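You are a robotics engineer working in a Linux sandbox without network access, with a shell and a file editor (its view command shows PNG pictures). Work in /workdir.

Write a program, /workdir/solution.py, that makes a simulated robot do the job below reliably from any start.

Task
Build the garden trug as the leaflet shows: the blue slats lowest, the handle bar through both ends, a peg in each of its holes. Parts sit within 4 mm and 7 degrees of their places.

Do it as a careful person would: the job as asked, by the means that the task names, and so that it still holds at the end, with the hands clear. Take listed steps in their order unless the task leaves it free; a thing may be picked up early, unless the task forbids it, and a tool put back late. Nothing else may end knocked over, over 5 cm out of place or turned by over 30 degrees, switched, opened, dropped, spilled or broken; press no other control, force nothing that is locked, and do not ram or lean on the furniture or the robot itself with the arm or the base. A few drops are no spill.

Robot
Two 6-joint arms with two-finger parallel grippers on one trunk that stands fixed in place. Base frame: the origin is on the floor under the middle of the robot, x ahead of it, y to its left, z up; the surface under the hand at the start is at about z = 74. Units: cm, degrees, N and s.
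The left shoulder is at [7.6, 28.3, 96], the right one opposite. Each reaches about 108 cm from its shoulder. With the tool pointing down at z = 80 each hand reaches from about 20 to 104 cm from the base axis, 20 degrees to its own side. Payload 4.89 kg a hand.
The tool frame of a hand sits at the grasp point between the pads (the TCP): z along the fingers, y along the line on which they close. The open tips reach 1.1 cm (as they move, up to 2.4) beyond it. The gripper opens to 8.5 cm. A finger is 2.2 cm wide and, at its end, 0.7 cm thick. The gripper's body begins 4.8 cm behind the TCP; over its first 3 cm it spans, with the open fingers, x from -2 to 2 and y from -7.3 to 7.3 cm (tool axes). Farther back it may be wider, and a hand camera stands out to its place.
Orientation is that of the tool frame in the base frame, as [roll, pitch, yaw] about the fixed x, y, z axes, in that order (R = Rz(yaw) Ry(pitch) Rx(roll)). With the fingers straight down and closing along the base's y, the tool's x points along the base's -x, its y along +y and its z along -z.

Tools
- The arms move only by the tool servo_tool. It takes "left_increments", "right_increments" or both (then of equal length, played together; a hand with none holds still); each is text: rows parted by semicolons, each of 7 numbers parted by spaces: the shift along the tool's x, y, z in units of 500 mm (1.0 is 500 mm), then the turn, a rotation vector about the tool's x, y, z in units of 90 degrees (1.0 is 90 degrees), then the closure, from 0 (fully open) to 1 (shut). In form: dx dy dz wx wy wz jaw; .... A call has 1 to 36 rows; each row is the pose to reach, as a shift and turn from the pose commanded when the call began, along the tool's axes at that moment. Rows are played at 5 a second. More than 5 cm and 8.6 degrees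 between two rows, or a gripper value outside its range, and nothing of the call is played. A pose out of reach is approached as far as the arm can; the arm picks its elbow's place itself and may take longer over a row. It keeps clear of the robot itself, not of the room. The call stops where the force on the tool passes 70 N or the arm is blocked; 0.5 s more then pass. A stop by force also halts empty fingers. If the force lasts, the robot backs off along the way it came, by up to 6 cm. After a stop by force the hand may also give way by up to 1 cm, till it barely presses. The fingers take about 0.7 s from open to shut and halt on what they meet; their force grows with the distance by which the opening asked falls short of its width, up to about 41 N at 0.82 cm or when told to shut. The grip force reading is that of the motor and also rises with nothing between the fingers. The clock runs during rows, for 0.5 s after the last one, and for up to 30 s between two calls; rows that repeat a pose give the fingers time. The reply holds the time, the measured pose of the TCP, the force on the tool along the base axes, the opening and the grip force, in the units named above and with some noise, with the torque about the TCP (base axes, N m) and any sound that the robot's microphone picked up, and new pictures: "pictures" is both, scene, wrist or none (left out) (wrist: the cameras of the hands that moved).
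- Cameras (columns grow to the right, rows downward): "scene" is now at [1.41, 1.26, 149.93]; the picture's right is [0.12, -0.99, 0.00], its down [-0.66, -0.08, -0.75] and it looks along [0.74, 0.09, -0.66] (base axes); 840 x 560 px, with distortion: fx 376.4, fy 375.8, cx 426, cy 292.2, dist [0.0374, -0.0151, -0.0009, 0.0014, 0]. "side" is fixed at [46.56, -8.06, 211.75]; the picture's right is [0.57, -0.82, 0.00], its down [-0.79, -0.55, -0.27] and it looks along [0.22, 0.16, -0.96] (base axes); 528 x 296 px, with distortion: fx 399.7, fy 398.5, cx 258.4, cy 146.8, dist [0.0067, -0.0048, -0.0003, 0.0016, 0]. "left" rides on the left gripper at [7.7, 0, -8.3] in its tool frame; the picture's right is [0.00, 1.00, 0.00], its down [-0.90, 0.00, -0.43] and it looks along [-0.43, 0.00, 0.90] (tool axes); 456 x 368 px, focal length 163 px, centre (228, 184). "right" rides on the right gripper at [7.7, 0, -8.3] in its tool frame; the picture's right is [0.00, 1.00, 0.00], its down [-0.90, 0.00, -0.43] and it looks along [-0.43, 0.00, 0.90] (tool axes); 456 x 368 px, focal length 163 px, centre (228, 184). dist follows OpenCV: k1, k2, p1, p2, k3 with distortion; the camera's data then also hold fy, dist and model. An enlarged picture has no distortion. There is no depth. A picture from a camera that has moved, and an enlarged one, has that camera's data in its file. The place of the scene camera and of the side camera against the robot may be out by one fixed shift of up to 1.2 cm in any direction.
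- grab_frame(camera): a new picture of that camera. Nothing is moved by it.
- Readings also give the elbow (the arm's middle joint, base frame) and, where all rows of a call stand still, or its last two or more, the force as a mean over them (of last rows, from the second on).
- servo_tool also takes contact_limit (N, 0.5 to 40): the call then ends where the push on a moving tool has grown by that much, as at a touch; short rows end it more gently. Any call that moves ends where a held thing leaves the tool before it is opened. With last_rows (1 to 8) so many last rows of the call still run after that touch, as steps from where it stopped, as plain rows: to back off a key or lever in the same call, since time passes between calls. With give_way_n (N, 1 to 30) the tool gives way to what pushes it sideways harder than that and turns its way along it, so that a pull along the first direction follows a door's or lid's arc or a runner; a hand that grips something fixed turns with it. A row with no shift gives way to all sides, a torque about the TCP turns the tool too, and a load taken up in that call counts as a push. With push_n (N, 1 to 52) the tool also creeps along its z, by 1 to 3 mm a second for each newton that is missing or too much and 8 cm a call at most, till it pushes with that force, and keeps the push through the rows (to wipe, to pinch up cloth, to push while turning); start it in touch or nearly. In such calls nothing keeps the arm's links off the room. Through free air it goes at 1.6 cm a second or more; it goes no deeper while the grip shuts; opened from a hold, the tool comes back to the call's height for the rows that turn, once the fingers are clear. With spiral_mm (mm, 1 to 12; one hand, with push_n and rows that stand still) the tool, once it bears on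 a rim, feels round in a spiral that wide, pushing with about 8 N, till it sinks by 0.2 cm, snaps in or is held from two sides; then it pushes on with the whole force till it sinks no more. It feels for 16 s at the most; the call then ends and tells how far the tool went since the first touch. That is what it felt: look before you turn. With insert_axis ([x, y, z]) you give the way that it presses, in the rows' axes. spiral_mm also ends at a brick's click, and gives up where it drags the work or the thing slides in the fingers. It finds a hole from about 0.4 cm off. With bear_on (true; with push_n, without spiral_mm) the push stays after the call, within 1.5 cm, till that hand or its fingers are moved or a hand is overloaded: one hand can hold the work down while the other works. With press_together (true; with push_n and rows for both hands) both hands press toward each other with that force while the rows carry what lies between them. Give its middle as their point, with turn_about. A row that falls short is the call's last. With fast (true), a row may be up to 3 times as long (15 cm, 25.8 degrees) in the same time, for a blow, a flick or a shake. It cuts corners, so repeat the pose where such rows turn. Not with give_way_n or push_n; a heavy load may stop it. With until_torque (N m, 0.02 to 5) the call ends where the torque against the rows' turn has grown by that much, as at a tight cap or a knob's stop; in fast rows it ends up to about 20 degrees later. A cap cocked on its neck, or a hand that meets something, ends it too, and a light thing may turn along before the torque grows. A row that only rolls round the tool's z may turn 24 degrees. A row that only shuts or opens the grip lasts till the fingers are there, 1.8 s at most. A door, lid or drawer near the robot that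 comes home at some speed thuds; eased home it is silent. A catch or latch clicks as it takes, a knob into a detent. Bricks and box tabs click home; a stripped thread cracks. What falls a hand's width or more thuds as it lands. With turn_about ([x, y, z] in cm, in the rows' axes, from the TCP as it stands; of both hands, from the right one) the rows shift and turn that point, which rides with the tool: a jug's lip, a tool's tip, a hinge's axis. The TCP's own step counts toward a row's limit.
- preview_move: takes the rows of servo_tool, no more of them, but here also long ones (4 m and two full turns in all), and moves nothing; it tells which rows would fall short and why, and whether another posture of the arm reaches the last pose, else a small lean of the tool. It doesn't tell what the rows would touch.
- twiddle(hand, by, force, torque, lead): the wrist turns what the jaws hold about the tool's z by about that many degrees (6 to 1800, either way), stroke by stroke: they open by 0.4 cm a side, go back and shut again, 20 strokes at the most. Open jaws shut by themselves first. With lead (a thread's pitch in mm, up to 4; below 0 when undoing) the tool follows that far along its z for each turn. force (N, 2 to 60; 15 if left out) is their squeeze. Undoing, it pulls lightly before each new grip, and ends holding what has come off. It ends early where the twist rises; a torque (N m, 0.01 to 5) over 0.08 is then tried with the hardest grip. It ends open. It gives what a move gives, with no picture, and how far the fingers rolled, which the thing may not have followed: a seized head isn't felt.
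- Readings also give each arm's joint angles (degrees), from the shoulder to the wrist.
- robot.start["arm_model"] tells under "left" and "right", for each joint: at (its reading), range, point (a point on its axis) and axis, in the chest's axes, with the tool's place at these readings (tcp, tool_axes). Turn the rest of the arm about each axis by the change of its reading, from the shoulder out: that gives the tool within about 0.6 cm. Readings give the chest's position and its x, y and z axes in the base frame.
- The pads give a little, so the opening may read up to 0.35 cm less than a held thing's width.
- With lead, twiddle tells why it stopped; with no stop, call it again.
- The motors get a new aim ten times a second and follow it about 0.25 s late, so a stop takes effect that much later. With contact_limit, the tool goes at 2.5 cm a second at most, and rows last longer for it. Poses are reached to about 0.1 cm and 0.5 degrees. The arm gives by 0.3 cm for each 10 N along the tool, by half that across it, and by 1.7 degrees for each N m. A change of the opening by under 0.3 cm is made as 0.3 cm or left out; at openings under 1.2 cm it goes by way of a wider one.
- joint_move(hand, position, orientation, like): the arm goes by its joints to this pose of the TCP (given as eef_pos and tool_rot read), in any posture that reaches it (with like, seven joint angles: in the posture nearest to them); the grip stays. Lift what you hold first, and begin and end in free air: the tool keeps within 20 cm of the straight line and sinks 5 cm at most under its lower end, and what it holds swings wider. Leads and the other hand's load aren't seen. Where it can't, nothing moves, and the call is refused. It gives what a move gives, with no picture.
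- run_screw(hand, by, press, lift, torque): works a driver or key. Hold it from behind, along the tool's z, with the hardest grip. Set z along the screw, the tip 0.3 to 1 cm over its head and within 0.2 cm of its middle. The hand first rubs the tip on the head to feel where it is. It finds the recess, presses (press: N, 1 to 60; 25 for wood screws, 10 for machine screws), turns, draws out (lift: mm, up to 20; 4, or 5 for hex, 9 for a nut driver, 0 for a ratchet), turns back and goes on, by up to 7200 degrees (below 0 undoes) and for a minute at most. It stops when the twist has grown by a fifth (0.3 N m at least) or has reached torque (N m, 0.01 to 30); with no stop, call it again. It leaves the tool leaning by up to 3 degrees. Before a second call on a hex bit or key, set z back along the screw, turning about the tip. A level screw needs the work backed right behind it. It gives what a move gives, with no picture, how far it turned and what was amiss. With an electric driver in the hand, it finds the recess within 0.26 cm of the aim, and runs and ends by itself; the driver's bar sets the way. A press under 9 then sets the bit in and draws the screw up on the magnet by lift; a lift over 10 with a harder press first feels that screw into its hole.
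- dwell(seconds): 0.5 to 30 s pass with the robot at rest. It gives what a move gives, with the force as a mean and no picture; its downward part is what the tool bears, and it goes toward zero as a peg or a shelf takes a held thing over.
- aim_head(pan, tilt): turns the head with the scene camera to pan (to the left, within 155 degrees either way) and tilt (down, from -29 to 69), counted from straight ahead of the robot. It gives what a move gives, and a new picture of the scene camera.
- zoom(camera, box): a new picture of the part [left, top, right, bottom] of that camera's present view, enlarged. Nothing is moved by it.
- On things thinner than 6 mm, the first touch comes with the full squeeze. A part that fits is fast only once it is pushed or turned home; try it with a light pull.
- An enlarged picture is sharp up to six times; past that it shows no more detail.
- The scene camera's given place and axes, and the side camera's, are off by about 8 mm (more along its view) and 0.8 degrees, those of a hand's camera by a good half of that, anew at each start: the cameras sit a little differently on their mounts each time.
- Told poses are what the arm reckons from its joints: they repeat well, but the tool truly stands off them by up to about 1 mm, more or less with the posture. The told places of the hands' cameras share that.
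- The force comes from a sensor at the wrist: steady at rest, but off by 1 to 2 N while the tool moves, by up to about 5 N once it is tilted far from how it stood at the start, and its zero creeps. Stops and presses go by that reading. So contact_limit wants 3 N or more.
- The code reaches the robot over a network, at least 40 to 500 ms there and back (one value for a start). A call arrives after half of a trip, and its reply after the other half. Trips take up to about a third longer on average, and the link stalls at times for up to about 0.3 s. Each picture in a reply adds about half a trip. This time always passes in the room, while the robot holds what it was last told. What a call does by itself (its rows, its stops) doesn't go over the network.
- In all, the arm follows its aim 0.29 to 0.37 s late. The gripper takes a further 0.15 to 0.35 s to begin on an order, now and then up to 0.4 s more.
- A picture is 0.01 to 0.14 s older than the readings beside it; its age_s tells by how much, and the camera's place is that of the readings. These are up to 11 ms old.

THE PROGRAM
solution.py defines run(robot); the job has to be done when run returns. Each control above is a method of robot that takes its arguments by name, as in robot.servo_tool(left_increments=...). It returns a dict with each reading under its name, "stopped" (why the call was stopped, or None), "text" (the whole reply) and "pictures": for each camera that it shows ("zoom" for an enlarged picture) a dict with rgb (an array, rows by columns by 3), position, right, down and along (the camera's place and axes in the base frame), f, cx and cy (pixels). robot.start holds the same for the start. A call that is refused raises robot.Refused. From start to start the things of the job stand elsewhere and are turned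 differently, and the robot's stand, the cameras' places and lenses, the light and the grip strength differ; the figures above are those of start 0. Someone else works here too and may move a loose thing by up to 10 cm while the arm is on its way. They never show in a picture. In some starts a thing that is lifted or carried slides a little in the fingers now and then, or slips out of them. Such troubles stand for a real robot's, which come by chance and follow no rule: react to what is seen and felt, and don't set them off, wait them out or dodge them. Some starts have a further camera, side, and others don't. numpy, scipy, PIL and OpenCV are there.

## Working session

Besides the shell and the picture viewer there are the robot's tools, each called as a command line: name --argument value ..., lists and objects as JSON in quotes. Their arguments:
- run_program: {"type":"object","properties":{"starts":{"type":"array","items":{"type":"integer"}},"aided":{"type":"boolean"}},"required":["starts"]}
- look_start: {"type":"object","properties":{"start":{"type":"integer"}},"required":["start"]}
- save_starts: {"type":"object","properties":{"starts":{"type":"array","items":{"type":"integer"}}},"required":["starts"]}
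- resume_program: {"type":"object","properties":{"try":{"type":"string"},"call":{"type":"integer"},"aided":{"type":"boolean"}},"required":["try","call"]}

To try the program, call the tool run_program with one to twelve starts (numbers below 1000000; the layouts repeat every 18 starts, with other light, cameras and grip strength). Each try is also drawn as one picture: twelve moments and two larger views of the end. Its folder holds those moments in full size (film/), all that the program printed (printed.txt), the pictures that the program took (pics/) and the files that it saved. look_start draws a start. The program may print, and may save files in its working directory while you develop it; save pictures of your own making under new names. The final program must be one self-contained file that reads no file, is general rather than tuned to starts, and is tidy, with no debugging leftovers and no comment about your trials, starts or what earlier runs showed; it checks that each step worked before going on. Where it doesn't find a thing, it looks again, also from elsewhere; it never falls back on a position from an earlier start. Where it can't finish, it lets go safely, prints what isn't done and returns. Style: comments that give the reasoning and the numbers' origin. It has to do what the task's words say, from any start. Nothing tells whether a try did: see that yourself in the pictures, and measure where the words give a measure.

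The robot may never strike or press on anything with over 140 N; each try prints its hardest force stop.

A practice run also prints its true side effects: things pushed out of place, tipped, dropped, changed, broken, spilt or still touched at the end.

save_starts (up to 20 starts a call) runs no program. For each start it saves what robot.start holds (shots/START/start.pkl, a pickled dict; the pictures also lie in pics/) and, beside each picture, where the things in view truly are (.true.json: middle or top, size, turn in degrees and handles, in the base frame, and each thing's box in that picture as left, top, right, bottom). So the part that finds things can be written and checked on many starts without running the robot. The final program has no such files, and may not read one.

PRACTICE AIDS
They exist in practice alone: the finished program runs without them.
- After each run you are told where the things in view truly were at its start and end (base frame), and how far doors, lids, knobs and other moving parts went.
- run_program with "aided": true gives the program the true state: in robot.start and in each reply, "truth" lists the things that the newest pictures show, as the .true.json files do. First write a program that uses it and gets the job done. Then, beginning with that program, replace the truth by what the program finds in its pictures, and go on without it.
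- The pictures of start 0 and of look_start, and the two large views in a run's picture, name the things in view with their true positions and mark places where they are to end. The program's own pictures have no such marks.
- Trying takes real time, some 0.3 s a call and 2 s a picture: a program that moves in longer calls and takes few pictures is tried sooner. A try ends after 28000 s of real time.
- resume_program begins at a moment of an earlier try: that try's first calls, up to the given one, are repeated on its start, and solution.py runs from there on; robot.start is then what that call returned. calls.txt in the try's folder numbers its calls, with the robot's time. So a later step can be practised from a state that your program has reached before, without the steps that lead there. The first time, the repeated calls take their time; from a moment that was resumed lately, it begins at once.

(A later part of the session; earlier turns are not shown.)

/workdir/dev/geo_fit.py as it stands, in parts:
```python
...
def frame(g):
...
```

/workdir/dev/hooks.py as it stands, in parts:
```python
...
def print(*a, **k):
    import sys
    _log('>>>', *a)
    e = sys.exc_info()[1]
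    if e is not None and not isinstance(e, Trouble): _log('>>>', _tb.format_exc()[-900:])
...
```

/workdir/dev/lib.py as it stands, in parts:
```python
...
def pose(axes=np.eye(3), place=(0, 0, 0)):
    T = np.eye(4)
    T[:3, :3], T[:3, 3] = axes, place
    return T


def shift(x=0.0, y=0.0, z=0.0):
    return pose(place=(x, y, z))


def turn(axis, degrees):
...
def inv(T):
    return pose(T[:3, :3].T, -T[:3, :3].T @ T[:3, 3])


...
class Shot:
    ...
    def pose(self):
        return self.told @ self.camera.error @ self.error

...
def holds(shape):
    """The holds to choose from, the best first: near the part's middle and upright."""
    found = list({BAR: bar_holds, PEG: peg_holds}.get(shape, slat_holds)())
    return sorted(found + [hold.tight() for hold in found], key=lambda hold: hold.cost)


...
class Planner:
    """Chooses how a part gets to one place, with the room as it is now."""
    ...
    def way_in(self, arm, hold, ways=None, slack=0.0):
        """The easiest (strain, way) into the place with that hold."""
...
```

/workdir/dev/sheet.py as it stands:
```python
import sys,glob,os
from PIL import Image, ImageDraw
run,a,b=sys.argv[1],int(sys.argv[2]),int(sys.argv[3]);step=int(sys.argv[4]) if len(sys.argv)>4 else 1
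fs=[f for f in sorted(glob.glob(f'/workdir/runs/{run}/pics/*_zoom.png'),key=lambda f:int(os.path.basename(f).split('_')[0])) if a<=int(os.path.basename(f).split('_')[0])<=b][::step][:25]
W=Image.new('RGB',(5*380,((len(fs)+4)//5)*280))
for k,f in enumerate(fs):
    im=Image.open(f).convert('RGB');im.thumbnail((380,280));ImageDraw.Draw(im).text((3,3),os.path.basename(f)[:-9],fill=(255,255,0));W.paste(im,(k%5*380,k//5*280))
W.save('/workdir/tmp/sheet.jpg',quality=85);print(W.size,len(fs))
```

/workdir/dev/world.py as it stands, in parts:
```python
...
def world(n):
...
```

View /workdir/tmp/sheet.jpg

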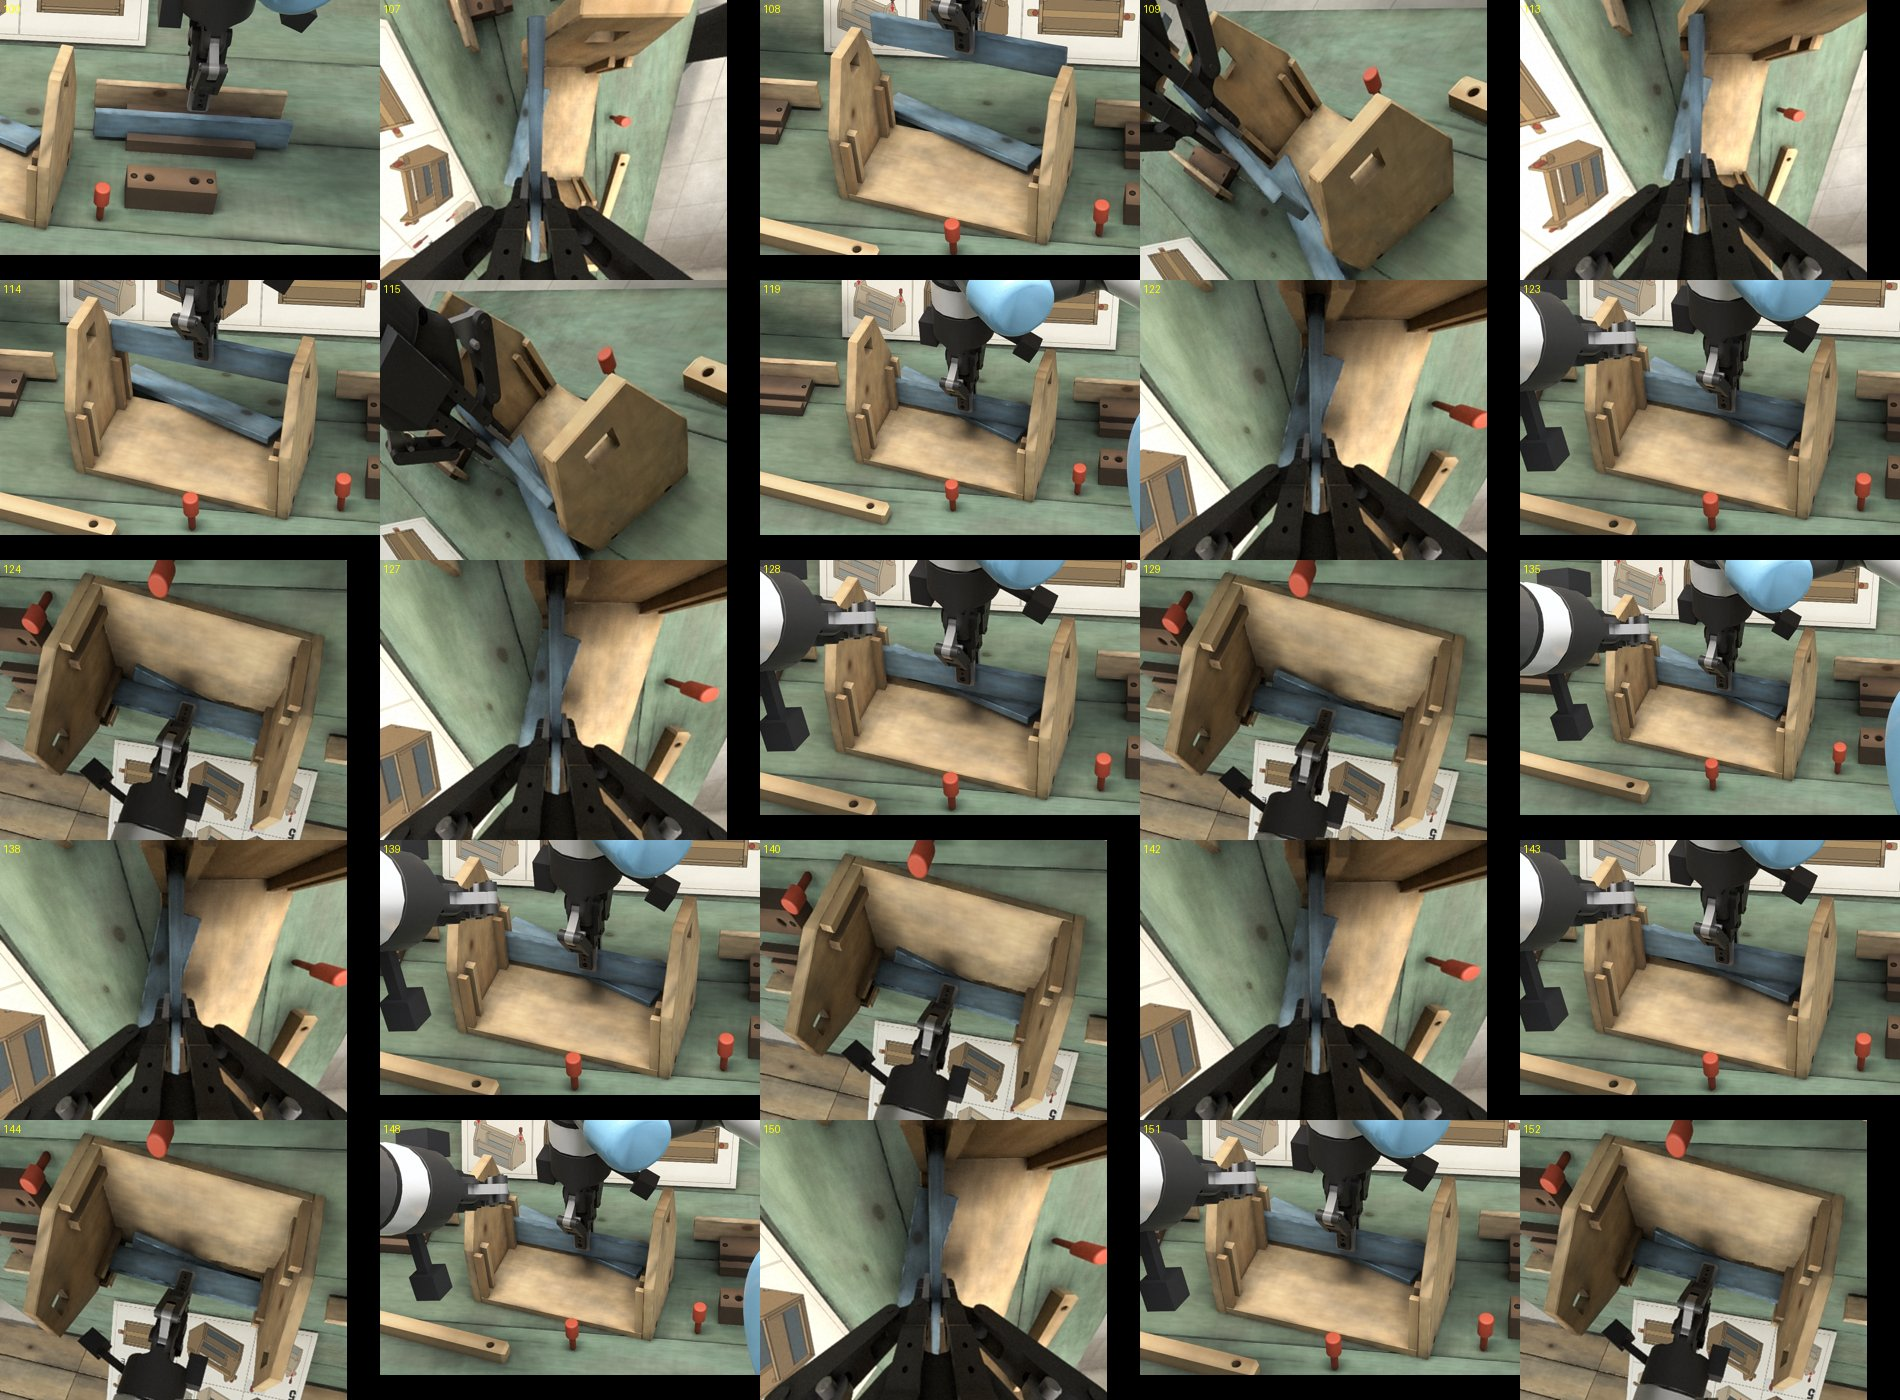

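```bash
cd /workdir; ls runs/024_start118/pics | grep png | tr '\n' ' ' | sed 's/_zoom.png//g'; python3 dev/sheet.py 024_start118 92 165; cat dev/replay.py
```

```text
000_left.png 000_right.png 000_scene.png 000_side.png 004_scene.png 005 008 009 012 015 018 022 023 026 029 032 034 035_scene.png 036 037 038 039 040 042 043 049 050 051 063 064 065 067 069 072 076 078 087 088 089 098 099 100 104 105 106 113 114 115 119 120 121 122 123 124 125 128 130 134 136 141 142 143 150 151 152 153 155 157 161 163 165 167 168 169 171 173 177 179 184 185 186 192 193 194 195 198 200 203 205 210 211 212 218 219 220 221 224 226 229 231 236 237 238 245 246 247 248 250 252 255 258 262 263 264 271 272 273 274 276 278 281 283 288 289 290 296 297 298 299 302 304 307 309 314 315 316 322 323 324 325 327 329 333 335 (1900, 1400) 25
"""Replay a run's replies against the present solution.py: python dev/replay.py RUN [last call]"""
import sys,os,pickle,cv2,glob,shutil
class Done(BaseException): pass
class Fake:
    replay=True
    class Refused(Exception): pass
    def __init__(s,run,last=10**6):
        s.run=os.path.abspath(run);s.tape=pickle.load(open(s.run+'/tape.pkl','rb'));s.k=0;s.last=min(last,len(s.tape)-1);s.start=s.get(0)
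    def get(s,k):
        r=dict(s.tape[k]);r['pictures']={n:{**p,'rgb':cv2.imread(f'{s.run}/pics/{k:03d}_{n}.png')[:,:,::-1]} for n,p in r['pictures'].items()};return r
    def __getattr__(s,n):
        def f(**k):
            if s.k>=s.last: raise Done
            if (n=='zoom')!=('zoom' in s.tape[s.k+1]['pictures']):
                if n!='zoom':
                    return next(s.get(j) for j in range(s.k,-1,-1) if 'left_width' in s.tape[j] and not s.tape[j].get('stopped'))
                while 'zoom' not in s.tape[s.k+1]['pictures']: s.k+=1
            s.k+=1;return s.get(s.k)
        return f
def replay(run,last=10**6):
    f=Fake(run,last);shutil.rmtree('/workdir/tmp/re',ignore_errors=True);os.makedirs('/workdir/tmp/re');os.chdir('/workdir/tmp/re')
    sys.path.insert(0,'/workdir');import solution
    try: solution.run(f)
    except Done: pass
    return solution
if __name__=='__main__': replay(sys.argv[1],*map(int,sys.argv[2:]))
```

View /workdir/tmp/sheet.jpg

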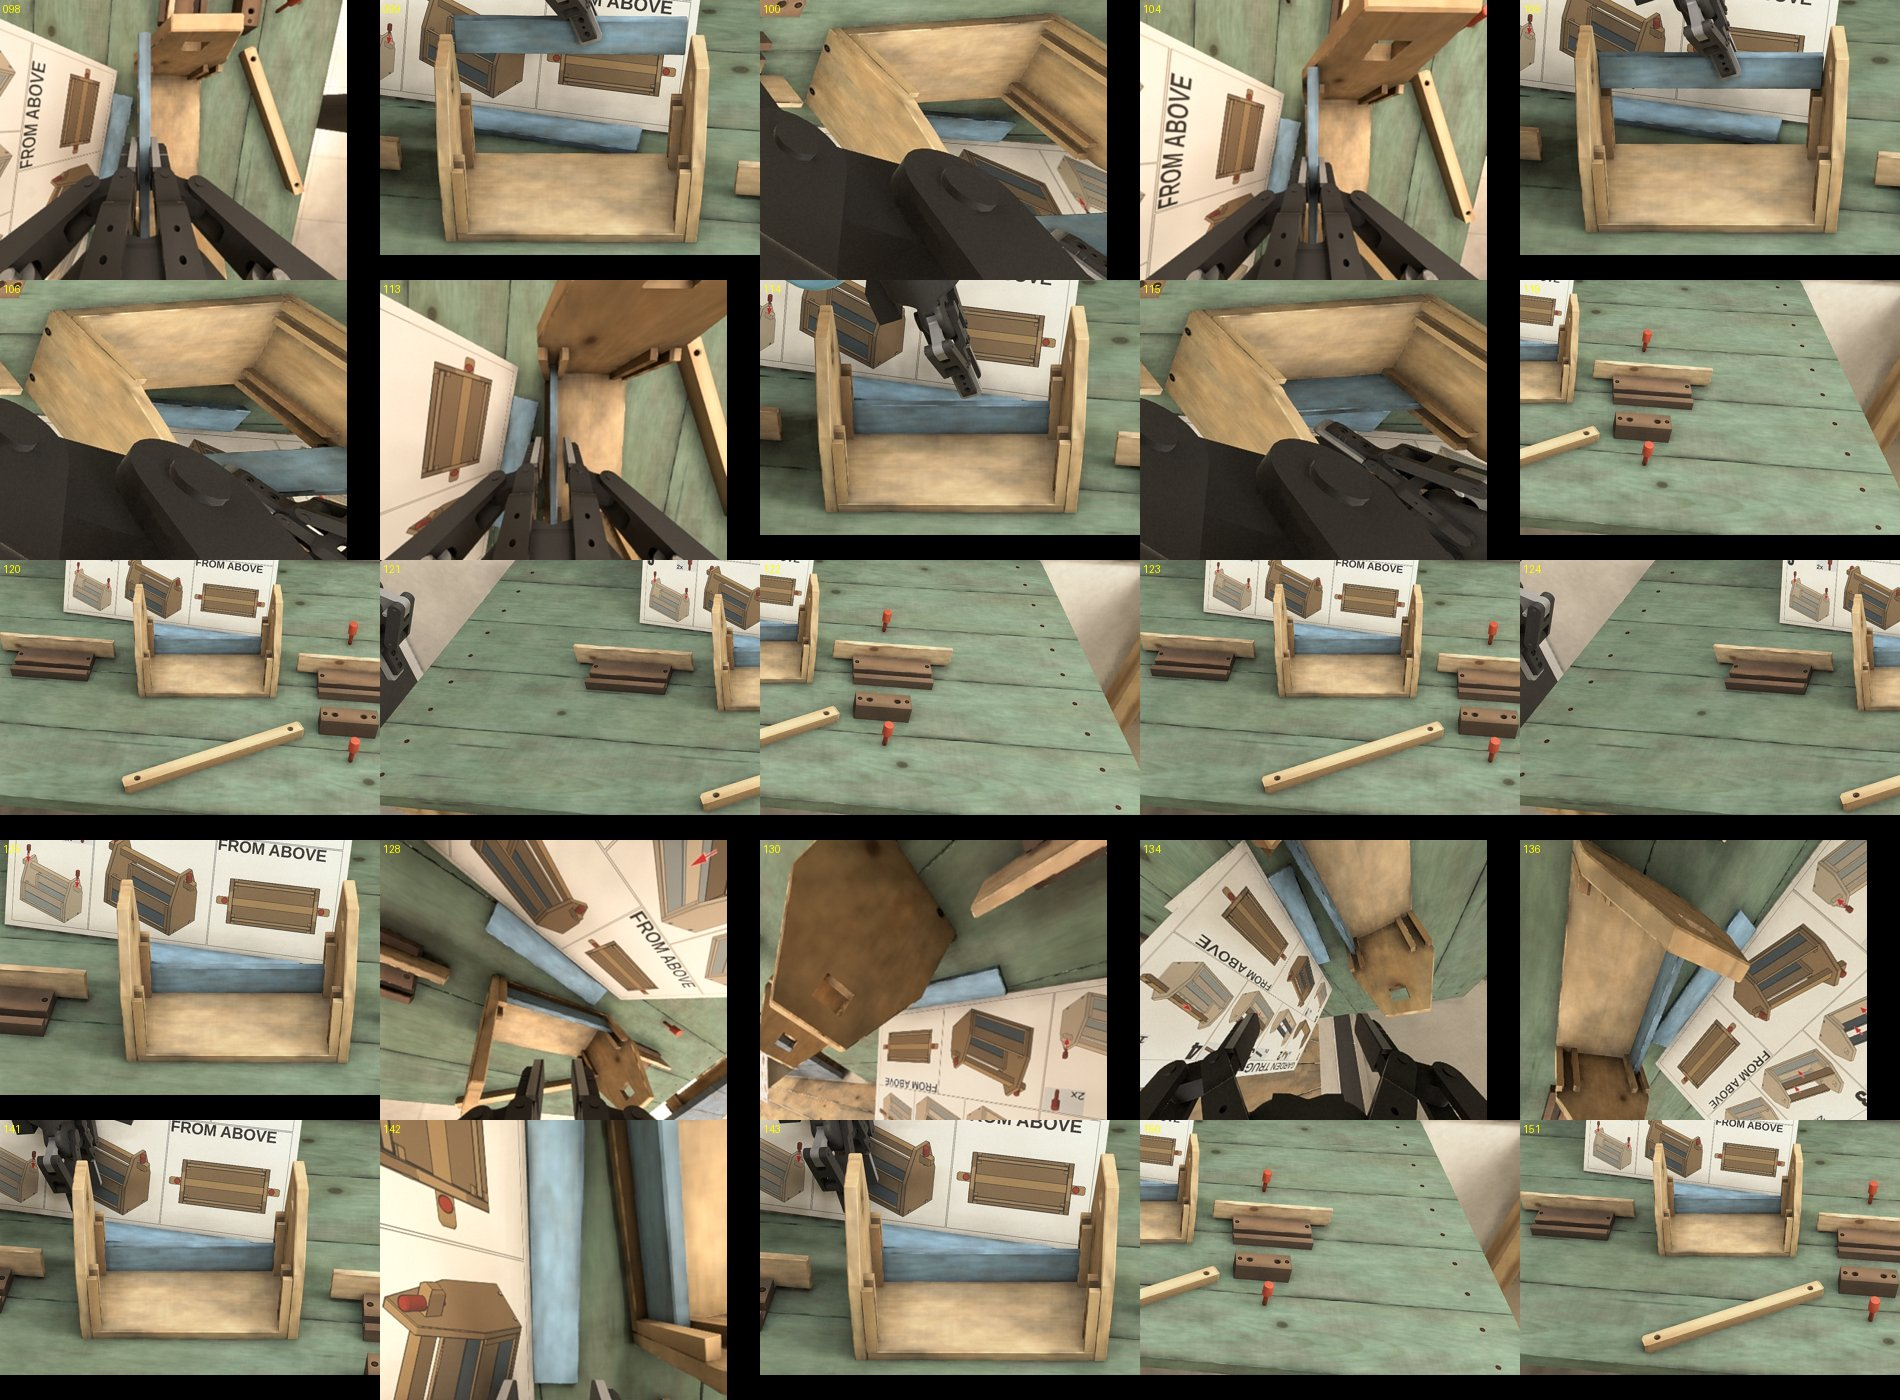

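```bash
cd /workdir/dev; cat t_plan.py; cat > t_far.py <<'EOF'
from world import *
for x,y,yaw in [(93,18,-83),(95,22,-84),(96.5,22,-84),(98.3,21.9,-84),(101,18,-83),(95,8,-90),(97,10,-100),(95,28,-100),(96,22,-110)]:
    job=world(9);s,room=job.sight,job.room
    s.frame.pose=shift(x,y,74)@turn('z',yaw); s.leaflet.pose=shift(x+12,y,74)@turn('z',-90)
    out=[]
    for stage in job.stages:
        for place in sorted(stage,key=lambda p:-p.pose[0,3]):
            P=Planner(room,place)
            o=''
            for arm in job.rig.arms:
                c=min((h.cost+P.way_in(arm,h)[0] for h in holds(place.shape)[::1]))
                o+=f'{arm.name[0]}{c:.0f}' if c<np.inf else ''
            out.append(o or '-')
            part=next(p for p in s.parts if p.shape is place.shape and p.seat is None)
            part.pose=place.pose;part.seat=inv(s.frame.pose)@part.pose
    print(x,y,yaw,out,flush=True)
EOF
timeout 550 python3 t_far.py
```

```text
from world import *
def carry(job,arm,part,hold,twin):
    part.pose=twin;arm.pose=arm.aim=twin@hold.tool;arm.opening=hold.width;arm.hold(part)
def chain(job,place,parts,depth=0):
    pl=Planner(job.room,place);plan=cheapest([(*pl.pick_up(p),p) for p in parts])
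    if plan[0]==np.inf:
        t=time.time();d=pl.push(parts[0])
        if not d or depth>2: return 'NOPICK',parts[0]
        st=(d[2]-d[1])[:3,3];parts[0].pose=shift(*st-unit(st))@parts[0].pose
        return f'DRAG{st[:2]} {time.time()-t:.0f}s>'+chain(job,place,parts[:1],depth+1)[0],parts[0]
    cost,arm,hold,twin,way,part=plan;txt=f'{cost:.0f}{arm.name[0]}'
    if way: return txt,part
    carry(job,arm,part,hold,twin)
    if (m:=pl.meeting(arm,hold)):
        arm.load=None;arm.pose=arm.aim=arm.rest;return txt+'>pass',part
    T=pl.resting_pose(arm);arm.load=None;arm.pose=arm.aim=arm.rest
    if T is None: return txt+'>NOREST',part
    part.pose=T@arm.grip
    return txt+'>rest>'+(chain(job,place,[part],depth+1)[0] if depth<3 else 'LOOP'),part
if __name__=='__main__':
  for n in map(int,sys.argv[1:]):
    job=world(n);out=[];t0=time.time()
    while places:=job.open_places():
        place=places[0]
        parts=[p for p in job.sight.parts if p.shape is place.shape and p.pose is not None and p.seat is None]
        if not parts: break
        txt,part=chain(job,place,parts);out.append(txt)
        part.pose=place.pose;job.note_seat(part,place)
    print(n,job.frame.pose[:2,3],round(heading(job.frame.pose)),out,round(time.time()-t0),flush=True)
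93 18 -83 ['-', 'l1', '-', 'l1', 'l1', 'r6', 'l4']
95 22 -84 ['-', 'l1', '-', 'l1', 'l2', 'r7', 'l4']
96.5 22 -84 ['-', 'l2', '-', 'l2', 'l3', 'r8', 'l5']
98.3 21.9 -84 ['-', 'l3', '-', 'l3', '-', '-', 'l5']
101 18 -83 ['-', '-', '-', '-', '-', '-', 'l5']
95 8 -90 ['-', 'l3', '-', 'l3', '-', 'l5', 'r5']
97 10 -100 ['-', '-', '-', '-', '-', 'l6', 'r4']
95 28 -100 ['-', 'l1', '-', 'l1', '-', 'l6', 'l6r6']
96 22 -110 ['-', 'l2', '-', 'l1', '-', 'l9', 'l5r4']
```

```bash
cd /workdir; sed -n 44,75p runs/024_start118/calls.txt | tr '\n' ';'; echo; sed -n 52,80p runs/024_start116/calls.txt | tr '\n' ';'; echo;  sed -n 1,80p runs/024_start117/calls.txt | tr '\n' ';'
```

```text
44 123.5 s servo_tool;45 125.7 s servo_tool;46 130.3 s servo_tool;47 136.9 s servo_tool;48 136.9 s zoom;49 137.1 s zoom;50 137.2 s zoom;51 139.1 s zoom;52 144.0 s servo_tool;53 144.1 s zoom;54 151.0 s servo_tool;55 151.1 s zoom;56 155.7 s servo_tool;57 161.2 s servo_tool;58 161.3 s zoom;59 166.2 s servo_tool;60 166.2 s zoom;61 171.3 s servo_tool;62 194.7 s servo_tool;63 196.4 s servo_tool;64 208.6 s servo_tool;65 215.1 s servo_tool;66 215.2 s zoom;67 215.5 s zoom;68 215.6 s zoom;69 217.6 s servo_tool;70 220.4 s servo_tool;71 222.2 s servo_tool;72 224.7 s servo_tool;73 236.0 s servo_tool;74 236.9 s servo_tool;75 236.9 s zoom;
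52 159.7 s servo_tool;53 164.4 s servo_tool;54 166.6 s servo_tool;55 171.7 s servo_tool;56 176.4 s servo_tool;57 176.6 s zoom;58 176.9 s zoom;59 177.2 s zoom;60 179.6 s zoom;61 187.7 s servo_tool;62 187.9 s zoom;63 196.4 s servo_tool;64 197.6 s servo_tool;65 197.8 s zoom;66 202.4 s servo_tool;67 207.6 s servo_tool;68 207.7 s zoom;69 212.8 s servo_tool;70 213.0 s zoom;71 218.0 s servo_tool;72 233.9 s servo_tool;73 236.1 s servo_tool;74 242.4 s servo_tool;75 242.6 s zoom;76 243.1 s zoom;77 243.3 s zoom;78 245.3 s servo_tool;79 248.5 s servo_tool;80 250.5 s servo_tool;
1 2.9 s servo_tool;2 6.0 s servo_tool;3 7.6 s aim_head;4 8.2 s zoom;5 15.0 s servo_tool;6 15.4 s zoom;7 16.0 s zoom;8 22.9 s servo_tool;9 23.3 s zoom;10 30.6 s servo_tool;11 31.1 s zoom;12 41.3 s servo_tool;13 42.9 s servo_tool;14 43.3 s zoom;15 50.6 s servo_tool;16 56.3 s servo_tool;17 56.7 s zoom;18 57.3 s zoom;19 63.8 s servo_tool;20 64.2 s zoom;21 73.7 s servo_tool;22 74.1 s zoom;23 84.3 s servo_tool;24 85.7 s servo_tool;25 86.1 s zoom;26 94.5 s servo_tool;27 94.9 s zoom;28 101.2 s aim_head;29 101.8 s zoom;30 108.4 s servo_tool;31 108.8 s zoom;32 113.3 s servo_tool;33 113.7 s zoom;34 119.0 s servo_tool;35 119.4 s zoom;36 123.9 s servo_tool;37 124.3 s zoom;38 133.1 s servo_tool;39 139.0 s servo_tool;40 139.4 s zoom;41 148.2 s servo_tool;42 148.6 s zoom;43 158.9 s servo_tool;44 160.4 s servo_tool;45 160.7 s zoom;46 165.2 s servo_tool;47 165.5 s zoom;48 173.0 s servo_tool;49 173.4 s zoom;50 180.1 s aim_head;51 180.6 s zoom;52 181.7 s zoom;53 182.3 s zoom;54 182.9 s zoom;55 193.8 s zoom;56 194.4 s zoom;57 195.0 s zoom;58 202.6 s servo_tool;59 209.2 s servo_tool;60 209.6 s zoom;61 210.3 s zoom;62 210.9 s zoom;63 213.2 s servo_tool;64 216.4 s servo_tool;65 218.5 s servo_tool;66 221.3 s servo_tool;67 221.7 s zoom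;68 231.1 s servo_tool;69 234.3 s servo_tool;70 236.3 s servo_tool;71 239.0 s servo_tool;72 245.1 s servo_tool;73 245.5 s zoom;74 246.1 s zoom;75 246.7 s zoom;76 249.3 s zoom;77 254.5 s servo_tool;78 254.8 s zoom;79 262.7 s servo_tool;80 263.1 s zoom;
```

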